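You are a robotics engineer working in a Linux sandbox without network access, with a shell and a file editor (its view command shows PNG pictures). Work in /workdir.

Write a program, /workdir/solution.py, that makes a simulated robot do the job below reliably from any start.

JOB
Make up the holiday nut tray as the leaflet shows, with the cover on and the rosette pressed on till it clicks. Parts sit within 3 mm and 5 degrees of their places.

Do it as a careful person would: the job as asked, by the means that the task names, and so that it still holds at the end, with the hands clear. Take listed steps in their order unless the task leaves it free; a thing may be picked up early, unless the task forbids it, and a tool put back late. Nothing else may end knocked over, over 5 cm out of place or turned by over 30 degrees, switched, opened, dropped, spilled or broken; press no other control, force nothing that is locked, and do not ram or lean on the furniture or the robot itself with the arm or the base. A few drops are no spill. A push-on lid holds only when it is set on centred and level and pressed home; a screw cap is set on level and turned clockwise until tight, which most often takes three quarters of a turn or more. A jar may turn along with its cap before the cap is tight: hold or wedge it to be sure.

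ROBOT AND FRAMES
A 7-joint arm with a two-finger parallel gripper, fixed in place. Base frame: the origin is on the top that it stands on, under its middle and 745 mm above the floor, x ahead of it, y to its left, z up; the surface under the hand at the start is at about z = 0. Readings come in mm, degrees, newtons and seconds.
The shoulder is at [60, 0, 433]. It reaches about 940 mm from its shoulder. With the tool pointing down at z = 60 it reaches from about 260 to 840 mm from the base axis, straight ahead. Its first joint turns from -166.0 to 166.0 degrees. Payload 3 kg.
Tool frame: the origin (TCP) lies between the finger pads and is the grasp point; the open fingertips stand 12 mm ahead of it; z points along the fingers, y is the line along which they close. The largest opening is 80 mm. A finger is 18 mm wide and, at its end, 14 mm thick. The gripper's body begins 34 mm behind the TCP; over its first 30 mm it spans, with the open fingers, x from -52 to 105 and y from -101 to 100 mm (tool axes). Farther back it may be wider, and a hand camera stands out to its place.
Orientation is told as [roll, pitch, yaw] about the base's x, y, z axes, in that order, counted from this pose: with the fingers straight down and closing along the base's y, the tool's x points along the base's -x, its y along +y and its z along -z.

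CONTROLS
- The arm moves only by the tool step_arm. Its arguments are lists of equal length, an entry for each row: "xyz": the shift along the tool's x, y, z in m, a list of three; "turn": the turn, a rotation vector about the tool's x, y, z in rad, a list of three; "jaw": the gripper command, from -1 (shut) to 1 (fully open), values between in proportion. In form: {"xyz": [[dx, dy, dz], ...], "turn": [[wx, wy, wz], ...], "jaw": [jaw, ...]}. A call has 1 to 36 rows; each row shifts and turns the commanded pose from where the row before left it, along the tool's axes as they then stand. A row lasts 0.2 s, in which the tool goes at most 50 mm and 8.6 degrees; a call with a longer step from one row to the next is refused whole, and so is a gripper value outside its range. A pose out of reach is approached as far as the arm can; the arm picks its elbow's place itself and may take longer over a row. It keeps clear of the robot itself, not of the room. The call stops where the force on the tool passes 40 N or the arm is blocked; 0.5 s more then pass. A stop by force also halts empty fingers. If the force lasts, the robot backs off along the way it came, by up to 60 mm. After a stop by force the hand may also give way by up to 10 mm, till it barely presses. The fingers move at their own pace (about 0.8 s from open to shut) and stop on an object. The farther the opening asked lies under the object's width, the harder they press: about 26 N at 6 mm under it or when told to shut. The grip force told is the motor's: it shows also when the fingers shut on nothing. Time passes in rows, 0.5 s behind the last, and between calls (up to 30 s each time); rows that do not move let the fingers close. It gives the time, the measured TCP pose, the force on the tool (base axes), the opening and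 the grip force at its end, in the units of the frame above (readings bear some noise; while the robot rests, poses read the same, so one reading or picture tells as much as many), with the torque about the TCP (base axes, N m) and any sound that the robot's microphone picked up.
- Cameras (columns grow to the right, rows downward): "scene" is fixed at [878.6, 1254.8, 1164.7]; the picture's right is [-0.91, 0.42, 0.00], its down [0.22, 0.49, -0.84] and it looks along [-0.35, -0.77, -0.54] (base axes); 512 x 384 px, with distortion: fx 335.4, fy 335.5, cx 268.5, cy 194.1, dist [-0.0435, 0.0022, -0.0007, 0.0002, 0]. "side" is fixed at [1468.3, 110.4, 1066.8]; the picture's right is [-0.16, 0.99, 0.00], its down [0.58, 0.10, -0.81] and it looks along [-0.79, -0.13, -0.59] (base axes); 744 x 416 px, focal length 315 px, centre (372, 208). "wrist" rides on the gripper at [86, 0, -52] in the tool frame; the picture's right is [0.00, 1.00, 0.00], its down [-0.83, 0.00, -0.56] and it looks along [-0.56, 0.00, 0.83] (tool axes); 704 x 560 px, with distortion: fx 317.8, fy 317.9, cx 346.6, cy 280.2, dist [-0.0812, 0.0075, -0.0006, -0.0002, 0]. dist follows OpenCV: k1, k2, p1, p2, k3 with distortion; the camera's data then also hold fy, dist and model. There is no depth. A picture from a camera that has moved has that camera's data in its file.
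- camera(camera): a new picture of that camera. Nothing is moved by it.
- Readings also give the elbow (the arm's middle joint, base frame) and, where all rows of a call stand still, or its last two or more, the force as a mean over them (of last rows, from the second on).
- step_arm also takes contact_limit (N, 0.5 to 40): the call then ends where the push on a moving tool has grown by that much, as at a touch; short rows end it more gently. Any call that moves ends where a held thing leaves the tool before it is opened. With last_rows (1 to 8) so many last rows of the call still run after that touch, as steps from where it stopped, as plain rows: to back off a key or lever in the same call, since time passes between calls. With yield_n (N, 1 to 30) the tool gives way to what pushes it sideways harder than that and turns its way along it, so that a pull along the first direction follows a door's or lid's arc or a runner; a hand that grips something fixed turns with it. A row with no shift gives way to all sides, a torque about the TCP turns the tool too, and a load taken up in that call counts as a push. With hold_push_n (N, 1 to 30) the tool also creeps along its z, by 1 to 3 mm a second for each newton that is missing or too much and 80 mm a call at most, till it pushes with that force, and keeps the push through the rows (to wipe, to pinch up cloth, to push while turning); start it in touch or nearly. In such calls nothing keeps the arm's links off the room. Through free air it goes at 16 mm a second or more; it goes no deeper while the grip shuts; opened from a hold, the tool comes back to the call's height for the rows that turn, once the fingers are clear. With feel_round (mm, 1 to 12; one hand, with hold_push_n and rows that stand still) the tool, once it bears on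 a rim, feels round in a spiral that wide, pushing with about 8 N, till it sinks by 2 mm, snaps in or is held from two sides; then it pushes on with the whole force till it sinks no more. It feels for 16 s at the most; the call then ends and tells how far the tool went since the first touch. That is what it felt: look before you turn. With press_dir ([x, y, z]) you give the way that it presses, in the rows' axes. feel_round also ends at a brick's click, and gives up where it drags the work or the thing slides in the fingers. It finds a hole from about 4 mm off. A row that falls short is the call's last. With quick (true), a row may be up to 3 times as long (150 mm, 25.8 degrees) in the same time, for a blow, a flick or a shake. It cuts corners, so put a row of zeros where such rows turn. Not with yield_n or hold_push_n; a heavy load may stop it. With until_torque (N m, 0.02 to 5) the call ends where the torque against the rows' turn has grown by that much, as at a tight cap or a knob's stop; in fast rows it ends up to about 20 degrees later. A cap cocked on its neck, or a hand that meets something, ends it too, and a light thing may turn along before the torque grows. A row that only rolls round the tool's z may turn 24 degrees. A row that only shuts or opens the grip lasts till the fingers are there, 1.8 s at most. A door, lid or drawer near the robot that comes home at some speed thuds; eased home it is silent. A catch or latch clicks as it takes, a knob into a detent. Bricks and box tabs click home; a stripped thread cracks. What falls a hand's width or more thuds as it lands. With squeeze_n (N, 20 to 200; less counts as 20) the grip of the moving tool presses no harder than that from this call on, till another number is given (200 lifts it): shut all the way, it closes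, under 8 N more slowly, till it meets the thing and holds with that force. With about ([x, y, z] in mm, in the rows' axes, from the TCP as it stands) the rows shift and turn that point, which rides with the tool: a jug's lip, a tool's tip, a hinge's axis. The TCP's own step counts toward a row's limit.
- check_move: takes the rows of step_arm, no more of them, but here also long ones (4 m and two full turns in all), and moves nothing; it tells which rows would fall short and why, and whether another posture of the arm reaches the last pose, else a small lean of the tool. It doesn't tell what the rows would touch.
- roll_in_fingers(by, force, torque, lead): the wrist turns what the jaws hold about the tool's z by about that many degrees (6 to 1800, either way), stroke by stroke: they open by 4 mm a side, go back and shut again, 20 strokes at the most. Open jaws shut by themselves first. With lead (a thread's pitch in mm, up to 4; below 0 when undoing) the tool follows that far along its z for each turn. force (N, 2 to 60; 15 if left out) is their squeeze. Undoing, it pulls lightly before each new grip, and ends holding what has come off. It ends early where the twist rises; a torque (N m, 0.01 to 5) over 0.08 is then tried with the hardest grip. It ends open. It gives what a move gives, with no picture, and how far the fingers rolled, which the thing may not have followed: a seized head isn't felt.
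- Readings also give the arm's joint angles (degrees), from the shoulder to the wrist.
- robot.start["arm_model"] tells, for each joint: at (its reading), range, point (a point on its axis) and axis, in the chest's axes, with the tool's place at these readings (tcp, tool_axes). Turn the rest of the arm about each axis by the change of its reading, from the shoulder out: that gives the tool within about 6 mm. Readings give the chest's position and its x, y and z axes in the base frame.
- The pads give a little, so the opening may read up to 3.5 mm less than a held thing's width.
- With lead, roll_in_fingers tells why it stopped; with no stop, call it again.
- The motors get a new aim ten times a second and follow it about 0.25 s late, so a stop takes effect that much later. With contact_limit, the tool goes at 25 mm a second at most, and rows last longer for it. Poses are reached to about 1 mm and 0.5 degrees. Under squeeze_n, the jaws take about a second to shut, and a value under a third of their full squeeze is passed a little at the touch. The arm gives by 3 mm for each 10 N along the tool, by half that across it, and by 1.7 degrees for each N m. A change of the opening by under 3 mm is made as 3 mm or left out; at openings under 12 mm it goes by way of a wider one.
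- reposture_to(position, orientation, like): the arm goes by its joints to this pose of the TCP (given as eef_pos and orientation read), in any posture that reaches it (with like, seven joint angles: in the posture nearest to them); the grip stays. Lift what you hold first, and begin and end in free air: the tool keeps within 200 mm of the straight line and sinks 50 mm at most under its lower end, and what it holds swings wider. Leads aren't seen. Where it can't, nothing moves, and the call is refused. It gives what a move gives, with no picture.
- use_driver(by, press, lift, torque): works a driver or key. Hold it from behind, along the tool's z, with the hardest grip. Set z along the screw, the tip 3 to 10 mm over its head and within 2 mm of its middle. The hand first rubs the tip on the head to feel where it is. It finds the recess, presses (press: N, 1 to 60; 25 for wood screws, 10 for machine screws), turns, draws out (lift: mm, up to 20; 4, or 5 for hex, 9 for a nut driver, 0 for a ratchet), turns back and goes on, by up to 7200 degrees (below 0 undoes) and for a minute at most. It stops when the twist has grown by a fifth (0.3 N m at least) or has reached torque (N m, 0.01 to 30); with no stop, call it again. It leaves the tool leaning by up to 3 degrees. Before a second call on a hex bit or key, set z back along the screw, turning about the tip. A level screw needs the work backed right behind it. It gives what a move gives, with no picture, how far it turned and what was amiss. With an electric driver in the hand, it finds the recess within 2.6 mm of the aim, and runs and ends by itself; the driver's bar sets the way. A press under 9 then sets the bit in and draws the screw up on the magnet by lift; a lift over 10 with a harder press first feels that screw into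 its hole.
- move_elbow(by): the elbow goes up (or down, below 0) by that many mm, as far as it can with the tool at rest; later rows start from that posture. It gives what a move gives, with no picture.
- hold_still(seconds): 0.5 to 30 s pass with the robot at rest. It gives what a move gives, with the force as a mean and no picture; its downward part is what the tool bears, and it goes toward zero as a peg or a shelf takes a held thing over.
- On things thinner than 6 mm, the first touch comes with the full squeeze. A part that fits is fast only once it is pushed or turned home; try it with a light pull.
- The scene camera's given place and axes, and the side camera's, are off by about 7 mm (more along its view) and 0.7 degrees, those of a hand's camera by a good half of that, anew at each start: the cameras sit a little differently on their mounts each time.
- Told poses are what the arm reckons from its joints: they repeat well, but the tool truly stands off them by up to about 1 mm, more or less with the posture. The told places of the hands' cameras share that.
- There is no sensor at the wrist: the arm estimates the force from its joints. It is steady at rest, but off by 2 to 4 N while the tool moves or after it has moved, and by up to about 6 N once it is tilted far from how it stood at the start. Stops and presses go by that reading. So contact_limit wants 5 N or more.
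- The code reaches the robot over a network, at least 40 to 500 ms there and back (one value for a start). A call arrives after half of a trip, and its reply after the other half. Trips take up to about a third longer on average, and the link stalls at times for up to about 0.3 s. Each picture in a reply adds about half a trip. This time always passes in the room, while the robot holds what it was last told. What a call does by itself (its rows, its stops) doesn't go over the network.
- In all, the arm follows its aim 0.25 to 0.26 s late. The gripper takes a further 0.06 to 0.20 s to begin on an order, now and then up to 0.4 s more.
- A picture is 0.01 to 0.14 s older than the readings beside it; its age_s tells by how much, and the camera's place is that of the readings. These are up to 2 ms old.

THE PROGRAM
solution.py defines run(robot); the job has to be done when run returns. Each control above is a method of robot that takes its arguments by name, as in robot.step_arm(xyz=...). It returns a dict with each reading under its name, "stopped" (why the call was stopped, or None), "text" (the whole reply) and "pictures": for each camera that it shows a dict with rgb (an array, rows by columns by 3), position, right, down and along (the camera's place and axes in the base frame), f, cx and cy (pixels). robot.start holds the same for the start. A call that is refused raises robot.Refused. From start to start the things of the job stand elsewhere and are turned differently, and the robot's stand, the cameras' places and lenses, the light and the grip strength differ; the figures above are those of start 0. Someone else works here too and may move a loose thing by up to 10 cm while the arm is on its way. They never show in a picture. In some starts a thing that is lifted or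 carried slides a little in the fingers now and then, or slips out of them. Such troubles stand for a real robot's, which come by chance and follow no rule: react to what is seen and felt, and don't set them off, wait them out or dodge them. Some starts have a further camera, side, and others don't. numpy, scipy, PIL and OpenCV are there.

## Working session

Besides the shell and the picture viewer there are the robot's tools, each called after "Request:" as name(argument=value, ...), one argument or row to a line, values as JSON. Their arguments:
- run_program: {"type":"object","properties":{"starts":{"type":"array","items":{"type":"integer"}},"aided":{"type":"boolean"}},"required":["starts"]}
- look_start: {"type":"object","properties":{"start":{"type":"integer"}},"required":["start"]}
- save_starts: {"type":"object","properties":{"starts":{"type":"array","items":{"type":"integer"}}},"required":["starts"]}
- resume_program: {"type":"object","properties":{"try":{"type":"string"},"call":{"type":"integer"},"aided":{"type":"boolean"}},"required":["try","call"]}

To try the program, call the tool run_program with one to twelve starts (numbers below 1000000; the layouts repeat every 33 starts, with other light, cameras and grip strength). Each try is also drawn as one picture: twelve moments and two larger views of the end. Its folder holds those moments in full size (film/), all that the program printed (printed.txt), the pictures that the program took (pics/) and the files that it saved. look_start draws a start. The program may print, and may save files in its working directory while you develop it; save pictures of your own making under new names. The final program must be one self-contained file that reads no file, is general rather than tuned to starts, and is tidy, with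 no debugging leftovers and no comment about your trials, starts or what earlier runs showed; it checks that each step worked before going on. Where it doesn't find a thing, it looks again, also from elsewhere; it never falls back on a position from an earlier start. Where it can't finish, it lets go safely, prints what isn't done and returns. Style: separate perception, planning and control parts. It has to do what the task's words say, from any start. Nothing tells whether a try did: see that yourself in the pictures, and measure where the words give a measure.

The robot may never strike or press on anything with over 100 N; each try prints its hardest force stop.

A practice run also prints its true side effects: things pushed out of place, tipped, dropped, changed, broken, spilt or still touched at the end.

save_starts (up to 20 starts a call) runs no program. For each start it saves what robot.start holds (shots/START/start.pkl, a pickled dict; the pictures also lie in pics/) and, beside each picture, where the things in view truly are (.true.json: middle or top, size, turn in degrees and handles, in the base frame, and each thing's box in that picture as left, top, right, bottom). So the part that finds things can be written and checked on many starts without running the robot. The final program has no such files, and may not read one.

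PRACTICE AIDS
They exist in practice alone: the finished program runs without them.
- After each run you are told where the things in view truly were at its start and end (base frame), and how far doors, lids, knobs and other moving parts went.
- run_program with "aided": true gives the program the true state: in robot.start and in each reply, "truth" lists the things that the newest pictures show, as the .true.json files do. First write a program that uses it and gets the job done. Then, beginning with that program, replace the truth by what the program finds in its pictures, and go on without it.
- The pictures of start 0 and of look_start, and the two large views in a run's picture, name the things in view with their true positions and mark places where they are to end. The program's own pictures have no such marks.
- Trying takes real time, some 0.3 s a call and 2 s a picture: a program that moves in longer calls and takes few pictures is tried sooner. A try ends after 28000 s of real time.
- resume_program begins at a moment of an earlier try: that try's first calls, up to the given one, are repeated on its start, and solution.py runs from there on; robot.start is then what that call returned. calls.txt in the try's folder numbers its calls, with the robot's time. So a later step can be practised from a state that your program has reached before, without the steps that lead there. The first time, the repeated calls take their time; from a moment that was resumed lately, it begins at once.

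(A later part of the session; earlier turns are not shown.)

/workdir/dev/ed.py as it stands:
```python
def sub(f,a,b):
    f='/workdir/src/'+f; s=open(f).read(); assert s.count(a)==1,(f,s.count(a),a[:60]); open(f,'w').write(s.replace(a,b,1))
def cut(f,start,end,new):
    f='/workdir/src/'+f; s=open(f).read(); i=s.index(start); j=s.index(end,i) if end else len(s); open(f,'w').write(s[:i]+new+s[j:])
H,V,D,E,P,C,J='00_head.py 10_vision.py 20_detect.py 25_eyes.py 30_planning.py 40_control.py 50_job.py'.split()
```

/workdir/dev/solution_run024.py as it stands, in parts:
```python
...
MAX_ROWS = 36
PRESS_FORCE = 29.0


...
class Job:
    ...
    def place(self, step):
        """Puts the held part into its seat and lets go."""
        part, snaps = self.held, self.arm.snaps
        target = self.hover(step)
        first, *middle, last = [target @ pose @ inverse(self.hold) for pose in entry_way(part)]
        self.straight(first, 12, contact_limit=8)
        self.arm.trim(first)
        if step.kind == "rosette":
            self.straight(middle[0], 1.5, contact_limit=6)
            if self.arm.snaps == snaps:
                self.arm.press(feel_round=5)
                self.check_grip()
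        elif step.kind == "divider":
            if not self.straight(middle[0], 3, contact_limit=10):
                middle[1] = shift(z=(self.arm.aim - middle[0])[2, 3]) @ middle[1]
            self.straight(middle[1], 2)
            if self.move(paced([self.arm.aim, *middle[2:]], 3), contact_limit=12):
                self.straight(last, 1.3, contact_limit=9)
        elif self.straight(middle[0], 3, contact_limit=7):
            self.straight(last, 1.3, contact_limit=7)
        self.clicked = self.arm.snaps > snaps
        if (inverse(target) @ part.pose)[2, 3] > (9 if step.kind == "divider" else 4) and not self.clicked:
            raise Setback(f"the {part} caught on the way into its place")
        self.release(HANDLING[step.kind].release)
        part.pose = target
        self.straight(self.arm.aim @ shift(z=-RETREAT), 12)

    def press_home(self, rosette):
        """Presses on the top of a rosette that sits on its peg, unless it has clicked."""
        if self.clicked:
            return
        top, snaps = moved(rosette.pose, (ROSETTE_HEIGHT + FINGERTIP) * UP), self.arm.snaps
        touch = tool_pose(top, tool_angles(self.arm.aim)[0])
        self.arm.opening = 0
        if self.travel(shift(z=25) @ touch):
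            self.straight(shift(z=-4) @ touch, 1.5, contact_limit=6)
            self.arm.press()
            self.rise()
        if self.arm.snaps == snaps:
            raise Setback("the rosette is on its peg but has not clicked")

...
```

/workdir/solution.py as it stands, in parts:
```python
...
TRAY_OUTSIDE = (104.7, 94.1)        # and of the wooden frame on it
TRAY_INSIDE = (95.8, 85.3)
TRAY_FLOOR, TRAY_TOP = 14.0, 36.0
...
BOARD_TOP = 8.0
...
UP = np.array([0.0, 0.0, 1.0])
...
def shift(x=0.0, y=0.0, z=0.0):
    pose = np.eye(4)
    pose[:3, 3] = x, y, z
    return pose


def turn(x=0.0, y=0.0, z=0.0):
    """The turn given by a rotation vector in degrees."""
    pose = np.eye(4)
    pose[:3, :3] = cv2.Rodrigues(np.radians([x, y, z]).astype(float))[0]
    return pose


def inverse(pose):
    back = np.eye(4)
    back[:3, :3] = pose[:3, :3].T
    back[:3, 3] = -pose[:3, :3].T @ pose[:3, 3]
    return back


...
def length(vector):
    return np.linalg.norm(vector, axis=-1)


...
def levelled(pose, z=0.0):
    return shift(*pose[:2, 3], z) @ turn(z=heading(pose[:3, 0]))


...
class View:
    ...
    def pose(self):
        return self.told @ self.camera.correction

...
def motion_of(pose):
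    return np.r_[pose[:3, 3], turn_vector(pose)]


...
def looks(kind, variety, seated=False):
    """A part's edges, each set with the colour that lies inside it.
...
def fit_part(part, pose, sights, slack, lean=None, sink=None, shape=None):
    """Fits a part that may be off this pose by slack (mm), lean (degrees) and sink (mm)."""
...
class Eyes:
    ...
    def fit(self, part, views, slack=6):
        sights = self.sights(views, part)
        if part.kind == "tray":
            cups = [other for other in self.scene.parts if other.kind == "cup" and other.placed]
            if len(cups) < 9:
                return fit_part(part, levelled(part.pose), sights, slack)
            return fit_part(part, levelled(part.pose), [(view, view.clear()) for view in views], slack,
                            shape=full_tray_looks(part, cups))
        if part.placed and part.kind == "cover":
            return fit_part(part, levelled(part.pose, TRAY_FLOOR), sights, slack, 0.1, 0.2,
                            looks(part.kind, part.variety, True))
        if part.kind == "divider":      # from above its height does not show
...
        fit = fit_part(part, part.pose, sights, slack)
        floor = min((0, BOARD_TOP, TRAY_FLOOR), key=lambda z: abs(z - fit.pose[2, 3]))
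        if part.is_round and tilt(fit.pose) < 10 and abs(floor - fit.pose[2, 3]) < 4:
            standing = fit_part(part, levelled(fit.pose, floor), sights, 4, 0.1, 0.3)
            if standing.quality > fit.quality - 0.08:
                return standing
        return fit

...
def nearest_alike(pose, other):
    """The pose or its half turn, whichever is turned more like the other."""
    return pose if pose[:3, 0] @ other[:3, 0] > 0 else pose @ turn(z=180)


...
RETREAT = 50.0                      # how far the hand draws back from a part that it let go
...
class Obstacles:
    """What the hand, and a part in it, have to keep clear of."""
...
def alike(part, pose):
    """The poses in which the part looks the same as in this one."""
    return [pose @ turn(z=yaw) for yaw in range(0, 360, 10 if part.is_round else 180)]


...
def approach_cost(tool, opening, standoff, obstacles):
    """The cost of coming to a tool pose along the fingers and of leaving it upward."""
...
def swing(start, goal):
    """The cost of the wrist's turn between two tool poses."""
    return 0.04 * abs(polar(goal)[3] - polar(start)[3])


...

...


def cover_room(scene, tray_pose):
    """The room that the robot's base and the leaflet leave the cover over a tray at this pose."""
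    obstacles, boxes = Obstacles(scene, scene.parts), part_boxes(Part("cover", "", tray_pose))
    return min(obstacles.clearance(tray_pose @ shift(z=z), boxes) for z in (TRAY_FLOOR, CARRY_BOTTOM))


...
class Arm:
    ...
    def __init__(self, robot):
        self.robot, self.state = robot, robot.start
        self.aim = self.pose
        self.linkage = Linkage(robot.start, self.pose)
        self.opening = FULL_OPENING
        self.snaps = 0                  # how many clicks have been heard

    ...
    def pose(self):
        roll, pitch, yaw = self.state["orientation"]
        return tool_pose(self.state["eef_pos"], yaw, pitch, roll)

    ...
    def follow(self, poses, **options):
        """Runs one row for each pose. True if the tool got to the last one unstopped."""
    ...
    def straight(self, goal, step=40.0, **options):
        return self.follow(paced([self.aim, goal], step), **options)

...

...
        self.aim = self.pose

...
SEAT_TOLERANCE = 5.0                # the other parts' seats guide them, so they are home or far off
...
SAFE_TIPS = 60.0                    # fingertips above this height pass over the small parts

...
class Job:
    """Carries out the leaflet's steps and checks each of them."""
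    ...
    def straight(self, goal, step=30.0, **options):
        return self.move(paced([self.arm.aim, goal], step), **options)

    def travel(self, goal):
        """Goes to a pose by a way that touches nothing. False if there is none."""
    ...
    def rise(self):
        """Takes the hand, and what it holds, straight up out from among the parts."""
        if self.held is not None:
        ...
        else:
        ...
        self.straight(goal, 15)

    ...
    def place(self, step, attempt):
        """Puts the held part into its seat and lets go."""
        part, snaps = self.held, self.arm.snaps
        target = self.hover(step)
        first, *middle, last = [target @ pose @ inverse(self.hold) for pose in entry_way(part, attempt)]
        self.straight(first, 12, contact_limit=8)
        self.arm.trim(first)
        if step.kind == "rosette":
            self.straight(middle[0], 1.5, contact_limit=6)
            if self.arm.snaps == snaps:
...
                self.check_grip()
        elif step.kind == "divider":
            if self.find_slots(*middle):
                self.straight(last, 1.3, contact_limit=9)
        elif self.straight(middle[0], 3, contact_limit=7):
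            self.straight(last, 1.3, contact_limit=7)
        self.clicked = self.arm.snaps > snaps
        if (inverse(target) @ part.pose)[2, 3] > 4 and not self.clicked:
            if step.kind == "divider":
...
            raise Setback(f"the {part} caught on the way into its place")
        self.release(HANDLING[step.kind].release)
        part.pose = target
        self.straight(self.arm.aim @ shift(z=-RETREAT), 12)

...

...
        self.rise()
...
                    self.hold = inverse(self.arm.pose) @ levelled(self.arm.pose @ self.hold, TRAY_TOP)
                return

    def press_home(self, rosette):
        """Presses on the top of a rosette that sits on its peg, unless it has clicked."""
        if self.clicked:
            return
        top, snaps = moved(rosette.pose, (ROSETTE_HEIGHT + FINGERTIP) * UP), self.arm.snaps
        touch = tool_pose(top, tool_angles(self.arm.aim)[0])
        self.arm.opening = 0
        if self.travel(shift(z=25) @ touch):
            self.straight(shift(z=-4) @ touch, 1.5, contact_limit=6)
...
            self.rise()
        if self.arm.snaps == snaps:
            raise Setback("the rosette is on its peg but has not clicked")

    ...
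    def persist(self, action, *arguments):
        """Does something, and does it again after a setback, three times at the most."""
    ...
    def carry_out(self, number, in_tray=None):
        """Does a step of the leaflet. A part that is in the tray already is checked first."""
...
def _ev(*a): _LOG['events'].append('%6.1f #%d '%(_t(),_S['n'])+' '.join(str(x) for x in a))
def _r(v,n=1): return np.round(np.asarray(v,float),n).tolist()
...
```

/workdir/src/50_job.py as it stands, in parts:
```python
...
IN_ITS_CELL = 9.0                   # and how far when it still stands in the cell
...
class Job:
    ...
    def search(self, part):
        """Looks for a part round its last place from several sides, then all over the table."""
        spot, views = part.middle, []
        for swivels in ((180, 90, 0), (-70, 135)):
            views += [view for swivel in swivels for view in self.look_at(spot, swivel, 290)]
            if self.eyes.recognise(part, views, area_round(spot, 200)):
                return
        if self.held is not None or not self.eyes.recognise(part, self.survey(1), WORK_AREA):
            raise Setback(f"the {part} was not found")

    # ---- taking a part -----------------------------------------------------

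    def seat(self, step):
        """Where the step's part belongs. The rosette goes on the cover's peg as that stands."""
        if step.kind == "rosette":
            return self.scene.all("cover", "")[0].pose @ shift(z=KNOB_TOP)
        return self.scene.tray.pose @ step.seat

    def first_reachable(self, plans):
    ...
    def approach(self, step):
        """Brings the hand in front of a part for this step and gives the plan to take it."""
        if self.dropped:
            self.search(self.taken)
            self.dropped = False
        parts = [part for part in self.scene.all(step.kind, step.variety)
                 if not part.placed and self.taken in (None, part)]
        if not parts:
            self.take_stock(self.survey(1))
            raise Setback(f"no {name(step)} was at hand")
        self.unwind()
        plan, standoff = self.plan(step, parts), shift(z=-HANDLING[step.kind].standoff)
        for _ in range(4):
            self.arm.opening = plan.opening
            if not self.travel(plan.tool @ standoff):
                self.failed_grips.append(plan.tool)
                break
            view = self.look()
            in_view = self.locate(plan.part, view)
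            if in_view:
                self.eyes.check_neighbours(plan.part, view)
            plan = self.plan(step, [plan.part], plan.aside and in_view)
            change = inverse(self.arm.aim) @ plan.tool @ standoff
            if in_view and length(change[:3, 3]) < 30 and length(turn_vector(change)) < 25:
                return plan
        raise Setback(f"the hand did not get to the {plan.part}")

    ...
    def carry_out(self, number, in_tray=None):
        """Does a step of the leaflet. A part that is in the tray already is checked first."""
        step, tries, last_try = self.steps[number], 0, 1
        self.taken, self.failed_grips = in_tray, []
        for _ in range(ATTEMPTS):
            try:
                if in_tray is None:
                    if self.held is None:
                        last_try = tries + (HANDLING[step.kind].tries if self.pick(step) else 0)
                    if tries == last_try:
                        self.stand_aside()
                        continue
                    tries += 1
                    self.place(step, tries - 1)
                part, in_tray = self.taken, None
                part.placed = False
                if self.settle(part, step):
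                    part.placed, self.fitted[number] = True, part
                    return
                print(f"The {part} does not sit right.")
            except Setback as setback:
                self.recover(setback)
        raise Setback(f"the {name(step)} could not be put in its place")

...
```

```bash
cd /workdir/dev; cat > e1.py <<'EOF'
from ed import *
cut(J,'    def square_up(self, seat):','    def press_home(','''    def square_up(self):
        """Presses the held divider on the top of a wall of the tray, which levels it in the fingers."""
        self.rise()
        for rest in levelling_poses(self.scene, self.held, self.hold):
            if self.travel(shift(z=26) @ rest):
                self.straight(shift(z=-5) @ rest, 1.5, contact_limit=7)
                self.arm.press(LEVELLING_FORCE)
                if abs((self.arm.pose - rest)[2, 3]) < 5:
                    self.hold = inverse(self.arm.pose) @ levelled(self.arm.pose @ self.hold, TRAY_TOP)
                return

''')
sub(J,'self.square_up(target)','self.square_up()')
sub(J,'self.arm.press(feel_round=5)','self.arm.press(SNAP_FORCE, feel_round=5)')
sub(J,'            self.arm.press()\n            self.rise()','            self.arm.press(SNAP_FORCE)\n            self.rise()')
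sub(J,'SAFE_TIPS = 60.0 ','SNAP_FORCE, LEVELLING_FORCE = 29.0, 18.0\nSAFE_TIPS = 60.0 ')
sub(C,'PRESS_FORCE = 29.0\n','')
cut(C,'    def press(self','        self.aim = self.pose\n\n    def take_posture','''    def press(self, force, **options):
        """Presses straight down with this force."""
        down = -UP @ self.aim[:3, :3]
        self.follow([self.aim] * 10, hold_push_n=force, press_dir=down.tolist(), **options)
''')
sub(P,'def cover_room(scene','''def levelling_poses(scene, divider, hold):
    """Tool poses that stand the held divider along the top of a wall of the tray, the best first."""
    across = int(divider.variety == "long")
    wall = (TRAY_INSIDE[across] + TRAY_OUTSIDE[across]) / 2
    frame = nearest_alike(scene.tray.pose @ turn(z=90 * (1 - across)), divider.pose)
    obstacles = Obstacles(scene, [divider])
    poses = [frame @ shift(0, side * wall, TRAY_TOP) @ inverse(hold) for side in (1, -1)]
    costs = [approach_cost(pose, 0, RETREAT, obstacles) for pose in poses]
    return [poses[i] for i in np.argsort(costs) if costs[i] < np.inf]


def cover_room(scene''')
cut(E,'        if part.kind == "divider":      # from above','        fit = fit_part(part, part.pose, sights, slack)','''        if part.kind == "divider":      # from above its height does not show
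            if part.pose[2, 3] < (BOARD_TOP + TRAY_FLOOR) / 2:
                return fit_part(part, levelled(part.pose, BOARD_TOP), sights, slack, 0.2, 0.3)
            whole = fit_part(part, part.pose, sights, slack, 0.2, 0.3)
            return fit_part(part, whole.pose, sights, 2, 0.2, 0.3, looks(part.kind, part.variety, True))
''')
EOF
python3 e1.py; cd ..; ./mk; cat > dev/stress.txt <<'EOF'
_hv=Job.hover; _seen=set()
def _hover(s,step):
    t=_hv(s,step)
    if id(s.held) not in _seen:
        _seen.add(id(s.held)); k=len(_seen)
        d=[shift(3.2,0,0),shift(2.5,0,0)@turn(z=1),shift(-4.5,0,0),shift(0,3.5,0)][(k+int(s.scene.tray.pose[0,3]))%4]
        t=t@d; _ev('INJECT',_r(motion_of(d)))
    return t
Job.hover=_hover
def _all(s):
    s.persist(s.get_bearings); s.persist(s.make_room,40)
    for i in range(4): s.carry_out(i)
Job.do_all=_all
EOF
cat dev/stress.txt >> solution.py; python3 -c "import solution"; grep -n "_TH" src/*.py solution.py | head
```

```text
2333 lines
src/00_head.py:31:DIVIDER_HEIGHT, DIVIDER_THICKNESS = 22.0, 3.0
src/20_detect.py:23:        half = (DIVIDER_LENGTH[variety] / 2, DIVIDER_THICKNESS / 2)
solution.py:31:DIVIDER_HEIGHT, DIVIDER_THICKNESS = 22.0, 3.0
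solution.py:644:        half = (DIVIDER_LENGTH[variety] / 2, DIVIDER_THICKNESS / 2)
```

Request:
run_program(
  starts=[51,6,68,7],
  aided=true,
)

```text
start 51: the program ran to its end; ended at 347 s after 175 calls; force stops 0; side effects: none; picture: runs/028_start51/film.png
truly, at the start (base frame, mm): marble tray middle [446.0, 53.0, 18.0], turned -137.0 degrees; long divider middle [605.0, 159.0, 19.0], turned -45.0 degrees; short divider middle [381.0, -115.0, 19.0], turned -45.0 degrees; long divider middle [578.0, 132.0, 19.0], turned -45.0 degrees; short divider middle [354.0, -142.0, 19.0], turned -45.0 degrees; hazelnut cup middle [705.0, 427.0, 27.0], turned -85.0 degrees; chickpea cup middle [624.0, 337.0, 27.0], turned -22.0 degrees; pistachio cup middle [715.0, 148.0, 27.0], turned -135.0 degrees; raisin cup middle [595.0, 268.0, 27.0], turned -135.0 degrees; turkish delight cup middle [877.0, 243.0, 27.0], turned -93.0 degrees; raisin cup middle [783.0, 185.0, 27.0], turned -77.0 degrees; pistachio cup middle [774.0, 307.0, 27.0], turned -169.0 degrees; chickpea cup middle [655.0, 208.0, 27.0], turned -135.0 degrees; hazelnut cup middle [550.0, 382.0, 19.0], turned 15.0 degrees; tray cover middle [223.0, -223.0, 42.0], turned -135.0 degrees; rosette middle [260.0, -11.0, 19.0], turned 65.0 degrees
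truly, at the end (base frame, mm): marble tray middle [446.0, 54.0, 18.0], turned -137.0 degrees; long divider middle [466.0, 33.0, 25.0], turned 44.0 degrees; short divider middle [469.0, 76.0, 25.0], turned -46.0 degrees; long divider middle [426.0, 75.0, 25.0], turned -136.0 degrees; short divider middle [423.0, 31.0, 25.0], turned -47.0 degrees; hazelnut cup middle [705.0, 427.0, 27.0], turned -86.0 degrees; chickpea cup middle [624.0, 338.0, 27.0], turned -22.0 degrees; pistachio cup middle [715.0, 148.0, 27.0], turned -135.0 degrees; raisin cup middle [595.0, 268.0, 27.0], turned -135.0 degrees; turkish delight cup middle [878.0, 243.0, 27.0], turned -93.0 degrees; raisin cup middle [783.0, 185.0, 27.0], turned -77.0 degrees; pistachio cup middle [774.0, 307.0, 27.0], turned -169.0 degrees; chickpea cup middle [655.0, 208.0, 27.0], turned -135.0 degrees; hazelnut cup middle [550.0, 382.0, 19.0], turned 15.0 degrees; tray cover middle [224.0, -223.0, 42.0], turned -135.0 degrees; rosette middle [260.0, -11.0, 19.0], turned 65.0 degrees
119s Setback: the long divider caught on the way into its place.
195s Setback: the long divider caught on the way into its place.
314s Setback: the short divider caught on the way into its place.
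347s Not done: red cup, blue cup, green cup, white cup, purple cup, white cup, green cup, blue cup, red cup, cover, rosette.
JUDGE BAD worst 471.6 red cup 326.9, blue cup 259.4, green cup 330.0, white cup 198.7, purple cup 471.6, white cup 323.7, green cup 261.3, blue cup 272.2, red cup 380.9, cover 355.0, rosette 207.8
calls 174 pics 29 cpu 24

start 6: the program ran to its end; ended at 402 s after 205 calls; force stops 0; side effects: none; picture: runs/028_start6/film.png
truly, at the start (base frame, mm): marble tray middle [468.0, 10.0, 18.0], turned -133.0 degrees; long divider middle [605.0, 159.0, 19.0], turned -45.0 degrees; short divider middle [381.0, -115.0, 19.0], turned -45.0 degrees; long divider middle [578.0, 132.0, 19.0], turned -45.0 degrees; short divider middle [354.0, -142.0, 19.0], turned -45.0 degrees; hazelnut cup middle [711.0, 265.0, 27.0], turned -135.0 degrees; chickpea cup middle [577.0, 451.0, 19.0], turned -67.0 degrees; pistachio cup middle [745.0, 112.0, 27.0], turned -101.0 degrees; raisin cup middle [595.0, 268.0, 27.0], turned -135.0 degrees; turkish delight cup middle [734.0, 398.0, 27.0], turned -21.0 degrees; raisin cup middle [771.0, 205.0, 27.0], turned -135.0 degrees; pistachio cup middle [778.0, 314.0, 27.0], turned -144.0 degrees; chickpea cup middle [676.0, 197.0, 27.0], turned 23.0 degrees; hazelnut cup middle [633.0, 354.0, 27.0], turned -131.0 degrees; tray cover middle [223.0, -223.0, 42.0], turned -135.0 degrees; rosette middle [268.0, -29.0, 19.0], turned -135.0 degrees
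truly, at the end (base frame, mm): marble tray middle [468.0, 11.0, 18.0], turned -133.0 degrees; long divider middle [489.0, -9.0, 25.0], turned 47.0 degrees; short divider middle [490.0, 34.0, 25.0], turned -43.0 degrees; long divider middle [447.0, 31.0, 25.0], turned -133.0 degrees; short divider middle [446.0, -13.0, 25.0], turned -43.0 degrees; hazelnut cup middle [711.0, 265.0, 27.0], turned -135.0 degrees; chickpea cup middle [577.0, 451.0, 19.0], turned -67.0 degrees; pistachio cup middle [745.0, 112.0, 27.0], turned -101.0 degrees; raisin cup middle [595.0, 268.0, 27.0], turned -135.0 degrees; turkish delight cup middle [734.0, 397.0, 27.0], turned -21.0 degrees; raisin cup middle [771.0, 204.0, 27.0], turned -135.0 degrees; pistachio cup middle [778.0, 314.0, 27.0], turned -144.0 degrees; chickpea cup middle [676.0, 197.0, 27.0], turned 23.0 degrees; hazelnut cup middle [633.0, 354.0, 27.0], turned -131.0 degrees; tray cover middle [223.0, -223.0, 42.0], turned -135.0 degrees; rosette middle [268.0, -29.0, 19.0], turned -135.0 degrees
113s Setback: the long divider caught on the way into its place.
188s Setback: the long divider caught on the way into its place.
262s Setback: the short divider caught on the way into its place.
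296s Setback: the short divider caught on the way into its place.
369s Setback: the short divider caught on the way into its place.
402s Not done: red cup, blue cup, green cup, white cup, purple cup, white cup, green cup, blue cup, red cup, cover, rosette.
JUDGE BAD worst 468.8 red cup 292.3, blue cup 279.8, green cup 335.7, white cup 226.2, purple cup 468.8, white cup 348.5, green cup 275.5, blue cup 289.9, red cup 420.1, cover 338.8, rosette 214.4
calls 204 pics 31 cpu 24

start 68: the program ran to its end; ended at 475 s after 205 calls; force stops 0; side effects: none; picture: runs/028_start68/film.png
truly, at the start (base frame, mm): marble tray middle [297.0, -57.0, 18.0], turned -168.0 degrees; long divider middle [316.0, 140.0, 19.0], turned 0.0 degrees; short divider middle [351.0, -212.0, 19.0], turned 0.0 degrees; long divider middle [316.0, 102.0, 19.0], turned 0.0 degrees; short divider middle [351.0, -250.0, 19.0], turned 0.0 degrees; hazelnut cup middle [316.0, 290.0, 27.0], turned -90.0 degrees; chickpea cup middle [218.0, 293.0, 27.0], turned -153.0 degrees; pistachio cup middle [401.0, 210.0, 27.0], turned -90.0 degrees; raisin cup middle [231.0, 210.0, 27.0], turned -90.0 degrees; turkish delight cup middle [467.0, 398.0, 24.0], turned -111.0 degrees; raisin cup middle [435.0, 310.0, 27.0], turned -170.0 degrees; pistachio cup middle [316.0, 370.0, 27.0], turned -90.0 degrees; chickpea cup middle [316.0, 210.0, 27.0], turned -90.0 degrees; hazelnut cup middle [88.0, 246.0, 19.0], turned -109.0 degrees; tray cover middle [316.0, -400.0, 42.0], turned -90.0 degrees; rosette middle [185.0, -243.0, 19.0], turned 156.0 degrees
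truly, at the end (base frame, mm): marble tray middle [311.0, -54.0, 18.0], turned -167.0 degrees; long divider middle [317.0, -82.0, 25.0], turned -168.0 degrees; short divider middle [342.0, -47.0, 25.0], turned 103.0 degrees; long divider middle [305.0, -26.0, 25.0], turned -167.0 degrees; short divider middle [280.0, -61.0, 25.0], turned 103.0 degrees; hazelnut cup middle [316.0, 290.0, 27.0], turned -90.0 degrees; chickpea cup middle [218.0, 293.0, 27.0], turned -153.0 degrees; pistachio cup middle [401.0, 210.0, 27.0], turned -90.0 degrees; raisin cup middle [231.0, 210.0, 27.0], turned -90.0 degrees; turkish delight cup middle [467.0, 398.0, 24.0], turned -111.0 degrees; raisin cup middle [435.0, 310.0, 27.0], turned -170.0 degrees; pistachio cup middle [316.0, 370.0, 27.0], turned -90.0 degrees; chickpea cup middle [316.0, 210.0, 27.0], turned -90.0 degrees; hazelnut cup middle [88.0, 246.0, 19.0], turned -109.0 degrees; tray cover middle [316.0, -399.0, 42.0], turned -90.0 degrees; rosette middle [185.0, -242.0, 19.0], turned 156.0 degrees
168s Setback: the long divider caught on the way into its place.
264s Setback: the long divider caught on the way into its place.
362s Setback: the short divider caught on the way into its place.
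438s Setback: the short divider caught on the way into its place.
474s Not done: red cup, blue cup, green cup, white cup, purple cup, white cup, green cup, blue cup, red cup, cover, rosette.
JUDGE BAD worst 478.2 red cup 391.5, blue cup 319.7, green cup 362.0, white cup 287.4, purple cup 478.2, white cup 279.0, green cup 198.3, blue cup 209.3, red cup 298.4, cover 345.1, rosette 235.7
calls 204 pics 32 cpu 25

start 7: the program ran to its end; ended at 565 s after 309 calls; force stops 0; side effects: none; picture: runs/028_start7/film.png
truly, at the start (base frame, mm): marble tray middle [325.0, -62.0, 18.0], turned -2.0 degrees; long divider middle [316.0, 140.0, 19.0], turned 0.0 degrees; short divider middle [351.0, -212.0, 19.0], turned 0.0 degrees; long divider middle [316.0, 102.0, 19.0], turned 0.0 degrees; short divider middle [351.0, -250.0, 19.0], turned 0.0 degrees; hazelnut cup middle [262.0, 289.0, 27.0], turned 134.0 degrees; chickpea cup middle [234.0, 360.0, 27.0], turned -2.0 degrees; pistachio cup middle [401.0, 210.0, 27.0], turned -90.0 degrees; raisin cup middle [231.0, 210.0, 27.0], turned -90.0 degrees; turkish delight cup middle [467.0, 380.0, 24.0], turned 80.0 degrees; raisin cup middle [460.0, 278.0, 25.0], turned -81.0 degrees; pistachio cup middle [332.0, 403.0, 27.0], turned -29.0 degrees; chickpea cup middle [316.0, 210.0, 27.0], turned -90.0 degrees; hazelnut cup middle [103.0, 317.0, 19.0], turned -94.0 degrees; tray cover middle [316.0, -400.0, 42.0], turned -90.0 degrees; rosette middle [210.0, -231.0, 19.0], turned -90.0 degrees
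truly, at the end (base frame, mm): marble tray middle [354.0, -70.0, 18.0], turned 7.0 degrees; long divider middle [350.0, -41.0, 25.0], turned 7.0 degrees; short divider middle [321.0, -74.0, 25.0], turned 97.0 degrees; long divider middle [358.0, -99.0, 25.0], turned -173.0 degrees; short divider middle [386.0, -65.0, 25.0], turned 97.0 degrees; hazelnut cup middle [262.0, 289.0, 27.0], turned 134.0 degrees; chickpea cup middle [234.0, 360.0, 27.0], turned -2.0 degrees; pistachio cup middle [401.0, 210.0, 27.0], turned -90.0 degrees; raisin cup middle [231.0, 210.0, 27.0], turned -90.0 degrees; turkish delight cup middle [467.0, 380.0, 24.0], turned 80.0 degrees; raisin cup middle [461.0, 277.0, 25.0], turned -81.0 degrees; pistachio cup middle [332.0, 403.0, 27.0], turned -29.0 degrees; chickpea cup middle [316.0, 210.0, 27.0], turned -90.0 degrees; hazelnut cup middle [103.0, 317.0, 19.0], turned -94.0 degrees; tray cover middle [316.0, -399.0, 42.0], turned -90.0 degrees; rosette middle [210.0, -230.0, 19.0], turned -90.0 degrees
132s Setback: the long divider caught on the way into its place.
212s Setback: the long divider caught on the way into its place.
327s Setback: the short divider caught on the way into its place.
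351s Setback: the short divider caught on the way into its place.
354s The tray is not where it was; looking for it.
356s Setback: the short divider slipped out of the fingers.
386s Setback: no way was found to take the short divider.
403s Setback: no way was found to take the short divider.
420s Setback: no way was found to take the short divider.
438s Setback: no way was found to take the short divider.
455s Setback: no way was found to take the short divider.
473s Setback: no way was found to take the short divider.
490s Setback: no way was found to take the short divider.
508s Setback: no way was found to take the short divider.
525s Setback: no way was found to take the short divider.
543s Setback: no way was found to take the short divider.
560s Setback: no way was found to take the short divider.
562s Stopping: the short divider could not be put in its place.
564s Not done: short divider, red cup, blue cup, green cup, white cup, purple cup, white cup, green cup, blue cup, red cup, cover, rosette.
JUDGE BAD worst 464.1 red cup 311.0, blue cup 225.7, green cup 215.9, white cup 293.9, purple cup 464.1, white cup 330.0, green cup 359.7, blue cup 339.6, red cup 439.0, cover 331.2, rosette 225.1
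calls 308 pics 67 cpu 44
```

```bash
cd /workdir; W=150 ./ev 028_start7 290 390 'check|plan|stock'; for r in 51 6 68; do echo == $r; W=140 ./ev 028_start$r 0 9999 'check|  fit|plan|stock|PRINT' | sed 's/doubt [^ ]* //; s/joint angles.*//' | grep -E -A1 'PRESS' | grep hand; done
```

```text
 291.2 #150 fit tray q0.88 [0.88] shown0.77 moved [0.2,0.9,0.1,0,0,-0.1] err[-0.1,-0.4,0] tilt 0.0/0 dyaw -0.2
 291.2 #150 SITS short divider 1.4 q0.93 [0.93] shown0.75 [-0.2,0,-1.4,0,0.9,0] err[-0.1,-1.2,-1.4] tilt 0.9/0 dyaw -0.2
 293.9 #154 fit short divider q0.86 [0.98,0.94,0.67] shown0.71 moved [0,2,1.2,0.4,0.2,-0.1] err[-0.1,-0.2,0] tilt 0.0/0 dyaw -0.0
 293.9 #154 fit rosette q0.00 [0] shown0.00 moved [0,0,1.7,0.8,0.3,0] err[0,-2.2,0] tilt 0.0/0
 307.1 #162 hand short divider q0.76 [0.86,0,0.67] slid [-0.1,0.6,0.1,0,0,0] doubt [0.1,0.1,0.5,0.1,0.1,0.1] err[-0.8,-0.2,0.3] tilt 0.2/0 dyaw -0.3 g
 307.1 #162 fit tray q0.92 [0.92] shown0.71 moved [-0.8,-0.2,-0.1,0,0,-0.1] err[-0.9,-0.6,-0.1] tilt 0.0/0 dyaw -0.3
 307.1 #162 INJECT [-4.5,0,0,0,0,0]
 317.3 #167 stop row 34: contact [370.6,-65.6,49.5] F [-1.2,1.2,0.4] gap 2.6
 326.6 #168 PRINT Setback: the short divider caught on the way into its place.
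 328.9 #172 hand short divider q0.70 [0.74,0,0.67] slid [1.8,0.2,0,0,0,-0.2] doubt [0.1,0.1,0.5,0.1,0.1,0.1] err[-0.2,1.8,-0.7] tilt 0.2/5 dyaw -0.5 g
 328.9 #172 fit tray q0.94 [0.94] shown0.71 moved [0,-0.2,0.2,0,0,0] err[-0.9,-0.8,0.1] tilt 0.0/0 dyaw -0.3
 347.4 #179 stop row 5: contact [371.1,-62.2,44.1] F [0.6,-0.1,1.8] gap 2.6
 350.9 #180 PRINT Setback: the short divider caught on the way into its place.
 354.1 #184 hand short divider q0.50 [0.76,0.06,0.67] slid [0.2,0.8,0,0,0,0] doubt [0.1,0.1,0.5,0.1,0.1,0.1] err[-2.2,2.2,7.1] tilt 0.2/12 dyaw -0.3 g
 354.1 #184 fit tray q0.21 [0.21] shown0.72 moved [3.8,-0.5,-0.1,0,0,0.7] err[-1.2,3.5,-23.1] tilt 0.0/13 dyaw -0.7
 354.1 #184 recognise tray False 1 [338.1,-62.8,18.1] err[-4.9,4.2,-22.9] tilt 0.0/13 dyaw -1.3
 354.1 #184 PRINT The tray is not where it was; looking for it.
 354.1 #186 stop row 4: the held thing left the tool [371.2,-68.2,116.7] F [0.3,0.8,-0.4] gap 0.0
 356.2 #186 PRINT Setback: the short divider slipped out of the fingers.
 369.0 #196 recognise short divider True 3 [321.7,-74.5,25.4] err[0.7,-0.5,0.4] tilt 1.1/0 dyaw 0.5
 385.5 #205 recognise short divider True 3 [321.2,-74.7,25.5] err[0.2,-0.7,0.5] tilt 0.2/0 dyaw 0.2
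 385.5 #205 PRINT Setback: no way was found to take the short divider.
== 51
 122.6 #68 hand long divider q0.81 [0.95,0,0.67] slid [-0.2,-0.1,0.1,0,0,0] err[0.5,1,-0.1] tilt 0.3/0 dyaw 
 198.3 #104 hand long divider q0.82 [0.97,0,0.67] slid [0.3,0.4,0,0,0,-0.1] err[0.5,0.7,0.5] tilt 0.4/0 dyaw
 318.1 #162 hand short divider q0.74 [0.81,0,0.67] slid [-0.1,0.1,0,0,0,-0.1] err[2,-0.4,-0.1] tilt 0.0/0 dyaw
== 6
 116.5 #69 hand long divider q0.75 [0.84,0,0.67] slid [0.4,0,0,0,0,-0.1] err[-0.7,0.5,-0.2] tilt 0.5/1 dyaw 
 191.4 #106 hand long divider q0.82 [0.97,0,0.67] slid [-0.3,0.1,0,0,0,0] err[-0.5,0.3,0] tilt 0.4/1 dyaw -0
 266.2 #142 hand short divider q0.75 [0.83,0,0.67] slid [-0.3,-0.3,0,0,0,0] err[-0.8,0.3,-0.1] tilt 0.2/0 dy
 300.0 #156 hand short divider q0.75 [0.83,0,0.67] slid [0,0.3,0,0,0,0] err[-1.3,-0.4,0.5] tilt 0.1/0 dyaw -
 372.8 #191 hand short divider q0.74 [0.82,0,0.67] slid [-0.4,-0.3,0,0,0,0] err[-0.3,-0.2,-0.1] tilt 0.2/0 d
== 68
 172.2 #79 hand long divider q0.80 [0.94,0,0.67] slid [0,-0.3,0,0,0,-0.1] err[0.3,0.7,0.5] tilt 0.0/0 dyaw -0.0 
 269.1 #120 hand long divider q0.81 [0.96,0,0.67] slid [-0.7,-0.1,0,0,0,-0.1] err[0.1,0.5,0.1] tilt 0.4/0 dyaw -
 366.8 #160 hand short divider q0.61 [0.83,0.32,0.67] slid [-0.4,0.2,-0.1,0,0,0.1] err[-0.4,0.3,-0.3] tilt 0.0
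```

```bash
cd /workdir/dev; cat > e1.py <<'EOF'
from ed import *
cut(P,'def levelling_poses(scene','def cover_room(scene','''def levelling_poses(scene, divider, hold, hand):
    """Tool poses that stand the held divider along the top of a wall of the tray, the best first."""
    walls, obstacles = np.add(TRAY_INSIDE, TRAY_OUTSIDE) / 2, Obstacles(scene, [divider])
    poses = [pose @ inverse(hold) for quarter in range(4) for pose in alike(
        divider, scene.tray.pose @ turn(z=90 * quarter) @ shift(0, walls[1 - quarter % 2], TRAY_TOP))]
    costs = [approach_cost(pose, 0, RETREAT, obstacles) + 3 * swing(hand, pose) for pose in poses]
    return [poses[i] for i in np.argsort(costs) if costs[i] < np.inf]


''')
sub(J,'levelling_poses(self.scene, self.held, self.hold)','levelling_poses(self.scene, self.held, self.hold, self.arm.aim)')
sub(J,'''        if self.dropped:
            self.search(self.taken)
            self.dropped = False
''','')
sub(J,'''    # ---- taking a part ----''','''    def fell_into_seat(self, step):
        """Looks for the part that was dropped. True if it has come to stand at its seat."""
        self.search(self.taken)
        self.dropped = False
        return not self.taken.has_fallen and length((self.taken.pose - self.seat(step))[:3, 3]) < IN_ITS_CELL

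    # ---- taking a part ----''')
sub(J,'''                if in_tray is None:
''','''                if self.dropped and self.fell_into_seat(step):
                    in_tray = self.taken
                if in_tray is None:
''')
EOF
python3 e1.py; cd ..; ./mk; cat dev/stress.txt >> solution.py; python3 -c "import solution"; grep -n "dropped" src/50_job.py
```

```text
2336 lines
29:        self.dropped = False            # whether that one has yet to be looked for
47:                self.held, self.dropped = None, True
169:        """Looks for the part that was dropped. True if it has come to stand at its seat."""
171:        self.dropped = False
296:        self.dropped = tilt(part.pose) > 25
297:        if not self.dropped:
503:                if self.dropped and self.fell_into_seat(step):
```

Request:
run_program(
  starts=[7,14,25],
  aided=true,
)

```text
start 7: the program ran to its end; ended at 373 s after 192 calls; force stops 1, the hardest at 40 N; side effects: none; picture: runs/029_start7/film.png
truly, at the start (base frame, mm): marble tray middle [325.0, -62.0, 18.0], turned -2.0 degrees; long divider middle [316.0, 140.0, 19.0], turned 0.0 degrees; short divider middle [351.0, -212.0, 19.0], turned 0.0 degrees; long divider middle [316.0, 102.0, 19.0], turned 0.0 degrees; short divider middle [351.0, -250.0, 19.0], turned 0.0 degrees; hazelnut cup middle [262.0, 289.0, 27.0], turned 134.0 degrees; chickpea cup middle [234.0, 360.0, 27.0], turned -2.0 degrees; pistachio cup middle [401.0, 210.0, 27.0], turned -90.0 degrees; raisin cup middle [231.0, 210.0, 27.0], turned -90.0 degrees; turkish delight cup middle [467.0, 380.0, 24.0], turned 80.0 degrees; raisin cup middle [460.0, 278.0, 25.0], turned -81.0 degrees; pistachio cup middle [332.0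, 403.0, 27.0], turned -29.0 degrees; chickpea cup middle [316.0, 210.0, 27.0], turned -90.0 degrees; hazelnut cup middle [103.0, 317.0, 19.0], turned -94.0 degrees; tray cover middle [316.0, -400.0, 42.0], turned -90.0 degrees; rosette middle [210.0, -231.0, 19.0], turned -90.0 degrees
truly, at the end (base frame, mm): marble tray middle [326.0, -60.0, 18.0], turned -2.0 degrees; long divider middle [327.0, -31.0, 25.0], turned -2.0 degrees; short divider middle [294.0, -58.0, 25.0], turned 88.0 degrees; long divider middle [325.0, -88.0, 25.0], turned -2.0 degrees; short divider middle [358.0, -60.0, 25.0], turned 88.0 degrees; hazelnut cup middle [262.0, 289.0, 27.0], turned 134.0 degrees; chickpea cup middle [234.0, 360.0, 27.0], turned -2.0 degrees; pistachio cup middle [401.0, 210.0, 27.0], turned -90.0 degrees; raisin cup middle [231.0, 210.0, 27.0], turned -90.0 degrees; turkish delight cup middle [467.0, 380.0, 24.0], turned 80.0 degrees; raisin cup middle [460.0, 278.0, 25.0], turned -81.0 degrees; pistachio cup middle [332.0, 403.0, 27.0], turned -29.0 degrees; chickpea cup middle [316.0, 210.0, 27.0], turned -90.0 degrees; hazelnut cup middle [103.0, 317.0, 19.0], turned -94.0 degrees; tray cover middle [316.0, -400.0, 42.0], turned -90.0 degrees; rosette middle [210.0, -231.0, 19.0], turned -90.0 degrees
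130s Setback: the long divider caught on the way into its place.
203s Setback: the long divider caught on the way into its place.
287s Setback: the short divider caught on the way into its place.
373s Not done: red cup, blue cup, green cup, white cup, purple cup, white cup, green cup, blue cup, red cup, cover, rosette.
JUDGE BAD worst 462.1 red cup 289.9, blue cup 213.5, green cup 215.5, white cup 269.6, purple cup 462.1, white cup 315.3, green cup 354.1, blue cup 327.1, red cup 427.2, cover 340.2, rosette 216.9
calls 191 pics 31 cpu 25

start 14: the program ran to its end; ended at 536 s after 229 calls; force stops 0; side effects: none; picture: runs/029_start14/film.png
truly, at the start (base frame, mm): marble tray middle [234.0, -185.0, 18.0], turned -136.0 degrees; long divider middle [393.0, -54.0, 19.0], turned -45.0 degrees; short divider middle [169.0, -327.0, 19.0], turned -45.0 degrees; long divider middle [366.0, -81.0, 19.0], turned -45.0 degrees; short divider middle [142.0, -354.0, 19.0], turned -45.0 degrees; hazelnut cup middle [489.0, 55.0, 27.0], turned -133.0 degrees; chickpea cup middle [329.0, 196.0, 19.0], turned -35.0 degrees; pistachio cup middle [503.0, -64.0, 27.0], turned -135.0 degrees; raisin cup middle [383.0, 68.0, 27.0], turned -7.0 degrees; turkish delight cup middle [656.0, 20.0, 27.0], turned 78.0 degrees; raisin cup middle [559.0, -8.0, 27.0], turned -135.0 degrees; pistachio cup middle [594.0, 98.0, 27.0], turned 90.0 degrees; chickpea cup middle [443.0, -4.0, 27.0], turned -135.0 degrees; hazelnut cup middle [474.0, 183.0, 27.0], turned -62.0 degrees; tray cover middle [11.0, -436.0, 42.0], turned -135.0 degrees; rosette middle [36.0, -231.0, 19.0], turned 84.0 degrees
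truly, at the end (base frame, mm): marble tray middle [259.0, -212.0, 18.0], turned -136.0 degrees; long divider middle [239.0, -191.0, 25.0], turned -136.0 degrees; short divider middle [282.0, -190.0, 25.0], turned -46.0 degrees; long divider middle [279.0, -233.0, 25.0], turned 44.0 degrees; short divider middle [236.0, -234.0, 25.0], turned -46.0 degrees; hazelnut cup middle [489.0, 55.0, 27.0], turned -133.0 degrees; chickpea cup middle [329.0, 196.0, 19.0], turned -35.0 degrees; pistachio cup middle [503.0, -64.0, 27.0], turned -135.0 degrees; raisin cup middle [383.0, 68.0, 27.0], turned -7.0 degrees; turkish delight cup middle [656.0, 20.0, 27.0], turned 78.0 degrees; raisin cup middle [559.0, -8.0, 27.0], turned -135.0 degrees; pistachio cup middle [594.0, 98.0, 27.0], turned 90.0 degrees; chickpea cup middle [443.0, -4.0, 27.0], turned -135.0 degrees; hazelnut cup middle [474.0, 183.0, 27.0], turned -62.0 degrees; tray cover middle [11.0, -436.0, 42.0], turned -135.0 degrees; rosette middle [36.0, -231.0, 19.0], turned 84.0 degrees
165s Setback: the long divider caught on the way into its place.
221s The long divider does not show clearly in the fingers.
256s Setback: the long divider caught on the way into its place.
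262s The long divider does not show clearly in the fingers.
291s Setback: the long divider caught on the way into its place.
298s The long divider does not show clearly in the fingers.
379s Setback: the short divider caught on the way into its place.
463s Setback: the short divider caught on the way into its place.
497s Setback: the short divider caught on the way into its place.
535s Not done: red cup, blue cup, green cup, white cup, purple cup, white cup, green cup, blue cup, red cup, cover, rosette.
JUDGE BAD worst 459.9 red cup 300.6, blue cup 287.9, green cup 342.4, white cup 248.2, purple cup 459.9, white cup 366.4, green cup 245.7, blue cup 279.1, red cup 415.7, cover 334.2, rosette 233.3
calls 228 pics 34 cpu 26

start 25: the program ran to its end; ended at 1065 s after 727 calls; force stops 0; side effects: none; picture: runs/029_start25/film.png
truly, at the start (base frame, mm): marble tray middle [286.0, 41.0, 18.0], turned -94.0 degrees; long divider middle [316.0, 240.0, 19.0], turned 0.0 degrees; short divider middle [351.0, -112.0, 19.0], turned 0.0 degrees; long divider middle [316.0, 202.0, 19.0], turned 0.0 degrees; short divider middle [351.0, -150.0, 19.0], turned 0.0 degrees; hazelnut cup middle [433.0, 411.0, 27.0], turned 52.0 degrees; chickpea cup middle [102.0, 413.0, 19.0], turned -144.0 degrees; pistachio cup middle [401.0, 310.0, 27.0], turned -90.0 degrees; raisin cup middle [165.0, 306.0, 23.0], turned -50.0 degrees; turkish delight cup middle [464.0, 494.0, 24.0], turned -138.0 degrees; raisin cup middle [331.0, 318.0, 27.0], turned 5.0 degrees; pistachio cup middle [304.0, 494.0, 27.0], turned -159.0 degrees; chickpea cup middle [255.0, 314.0, 27.0], turned -146.0 degrees; hazelnut cup middle [228.0, 463.0, 27.0], turned 73.0 degrees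; tray cover middle [377.0, -301.0, 42.0], turned 177.0 degrees; rosette middle [210.0, -131.0, 19.0], turned -90.0 degrees
truly, at the end (base frame, mm): marble tray middle [322.0, 40.0, 18.0], turned -94.0 degrees; long divider middle [316.0, 240.0, 19.0], turned 0.0 degrees; short divider middle [351.0, -112.0, 19.0], turned 0.0 degrees; long divider middle [334.0, 119.0, 47.0], turned 155.0 degrees; short divider middle [351.0, -150.0, 19.0], turned 0.0 degrees; hazelnut cup middle [433.0, 411.0, 27.0], turned 52.0 degrees; chickpea cup middle [102.0, 413.0, 19.0], turned -144.0 degrees; pistachio cup middle [401.0, 310.0, 27.0], turned -90.0 degrees; raisin cup middle [165.0, 306.0, 23.0], turned -50.0 degrees; turkish delight cup middle [464.0, 494.0, 24.0], turned -138.0 degrees; raisin cup middle [331.0, 318.0, 27.0], turned 5.0 degrees; pistachio cup middle [304.0, 494.0, 27.0], turned -159.0 degrees; chickpea cup middle [255.0, 314.0, 27.0], turned -146.0 degrees; hazelnut cup middle [228.0, 463.0, 27.0], turned 73.0 degrees; tray cover middle [377.0, -301.0, 42.0], turned 177.0 degrees; rosette middle [210.0, -131.0, 19.0], turned -90.0 degrees
144s Setback: the long divider slipped out of the fingers.
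210s Setback: the long divider was not found.
280s Setback: the long divider was not found.
350s Setback: the long divider was not found.
420s Setback: the long divider was not found.
490s Setback: the long divider was not found.
561s Setback: the long divider was not found.
632s Setback: the long divider was not found.
703s Setback: the long divider was not found.
773s Setback: the long divider was not found.
844s Setback: the long divider was not found.
915s Setback: the long divider was not found.
985s Setback: the long divider was not found.
1057s Setback: the long divider was not found.
1062s Stopping: the long divider could not be put in its place.
1065s Not done: long divider, long divider, short divider, short divider, red cup, blue cup, green cup, white cup, purple cup, white cup, green cup, blue cup, red cup, cover, rosette.
JUDGE BAD worst 475.8 long divider 85.5, long divider 89.7, short divider 186.0, short divider 124.2, red cup 315.1, blue cup 304.4, green cup 338.9, white cup 214.3, purple cup 475.8, white cup 342.2, green cup 241.2, blue cup 270.3, red cup 464.1, cover 345.5, rosette 214.8
calls 726 pics 200 cpu 96
```

```bash
cd /workdir; W=170 ./ev 029_start25 95 150 'check|stock'; echo; W=150 ./ev 029_start14 205 300 'check|stock|  fit' | sed 's/doubt [^ ]* //; s/joint angles.*//'; tail -30 runs/029_start25/calls.txt | head -0; awk 'NR>=66 && NR<=82' runs/029_start25/calls.txt | cut -c1-200
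```

```text
 100.4 #53 fit tray q0.93 [0.93] shown0.61 moved [1.7,0.2,-0.2,0,0,-0.1] err[0.5,-0.9,0] tilt 0.0/0 dyaw 0.0
 100.4 #54 plan long divider cost6 [317,39,30,-39,0,1] -> [291,5,36,81,0,0] 24
 103.9 #57 fit long divider q0.81 [0.98,0.79,0.66] shown0.71 moved [0.4,0.4,-0.2,-0.9,-0.3,-0.3] err[0,-0.5,0] tilt 0.0/0 dyaw -0.0
 103.9 #58 plan long divider cost5 [318,39,30,-39,0,0] -> [291,5,36,81,0,0] 24
 118.7 #65 hand long divider q0.58 [0.84,0.24,0.67] slid [0,0.7,0,0,0,0] doubt [0.1,0.1,0.3,0.1,0.1,0] err[-0.7,0.2,0.3] tilt 0.1/1 dyaw -0.4 gap 2.3
 118.7 #65 fit tray q0.95 [0.95] shown0.80 moved [-0.5,-1.3,0.3,0,0,0] err[-0.7,-0.2,0.4] tilt 0.0/0 dyaw -0.0
 118.7 #65 INJECT [2.5,0,0,0,0,1]
 136.5 #70 stop row 4: contact [349.4,33.7,46.1] F [0.7,2.7,0.5] gap 2.3
 140.0 #73 stop row 13: the held thing left the tool [338.5,131.4,85.7] F [0,-0.9,-0.5] gap 0.0
 143.6 #73 PRINT Setback: the long divider slipped out of the fingers.

 220.8 #101 hand long divider q0.32 [0.3,0,0.67] slid [-0.9,1,0,0,0,0] err[0.2,-1.1,0.2] tilt 0.1/1 dyaw -0.2 gap 2.4
 220.8 #101 PRINT The long divider does not show clearly in the fingers.
 220.8 #101 INJECT [2.5,0,0,0,0,1]
 240.4 #107 stop row 3: contact [248,-183.4,45.4] F [-0.7,-0.1,0.8] gap 2.4
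 248.6 #111 stop row 18: contact [322.4,-133.7,64.9] F [0.8,1.4,0.8] gap 2.4
 256.0 #112 PRESS finger_force: 31.7 
 256.0 #112 PRINT Setback: the long divider caught on the way into its place.
 262.3 #116 hand long divider q0.33 [0.32,0,0.67] slid [-0.4,0.7,0,0,0,0] err[0.1,-1.1,-0.2] tilt 0.3/0 dyaw -0.2 gap 
 262.3 #116 PRINT The long divider does not show clearly in the fingers.
 273.1 #120 stop row 10: contact [248.1,-186.5,56.4] F [-0.8,-1,2.2] gap 2.4
 282.6 #124 stop row 23: contact [322.4,-134.1,57.1] F [-1.3,2.2,0.3] gap 2.4
 291.2 #125 PRESS finger_force: 31.9 
 291.2 #125 PRINT Setback: the long divider caught on the way into its place.
 297.6 #129 hand long divider q0.34 [0.34,0.03,0.67] slid [-0.8,0.6,0,0,0,0.1] err[0,-1.2,0.4] tilt 0.3/1 dyaw 0.2 gap
 297.6 #129 PRINT The long divider does not show clearly in the fingers.
66 120.7 s step_arm
67 127.5 s step_arm
68 128.9 s step_arm
69 136.5 s step_arm
70 138.0 s step_arm
71 140.0 s step_arm
72 140.3 s check_move
73 143.6 s step_arm
74 145.4 s step_arm
75 145.7 s check_move
76 148.1 s step_arm
77 148.4 s camera
78 148.9 s check_move
79 152.9 s step_arm
80 153.2 s camera
81 153.7 s check_move
82 157.5 s step_arm
```

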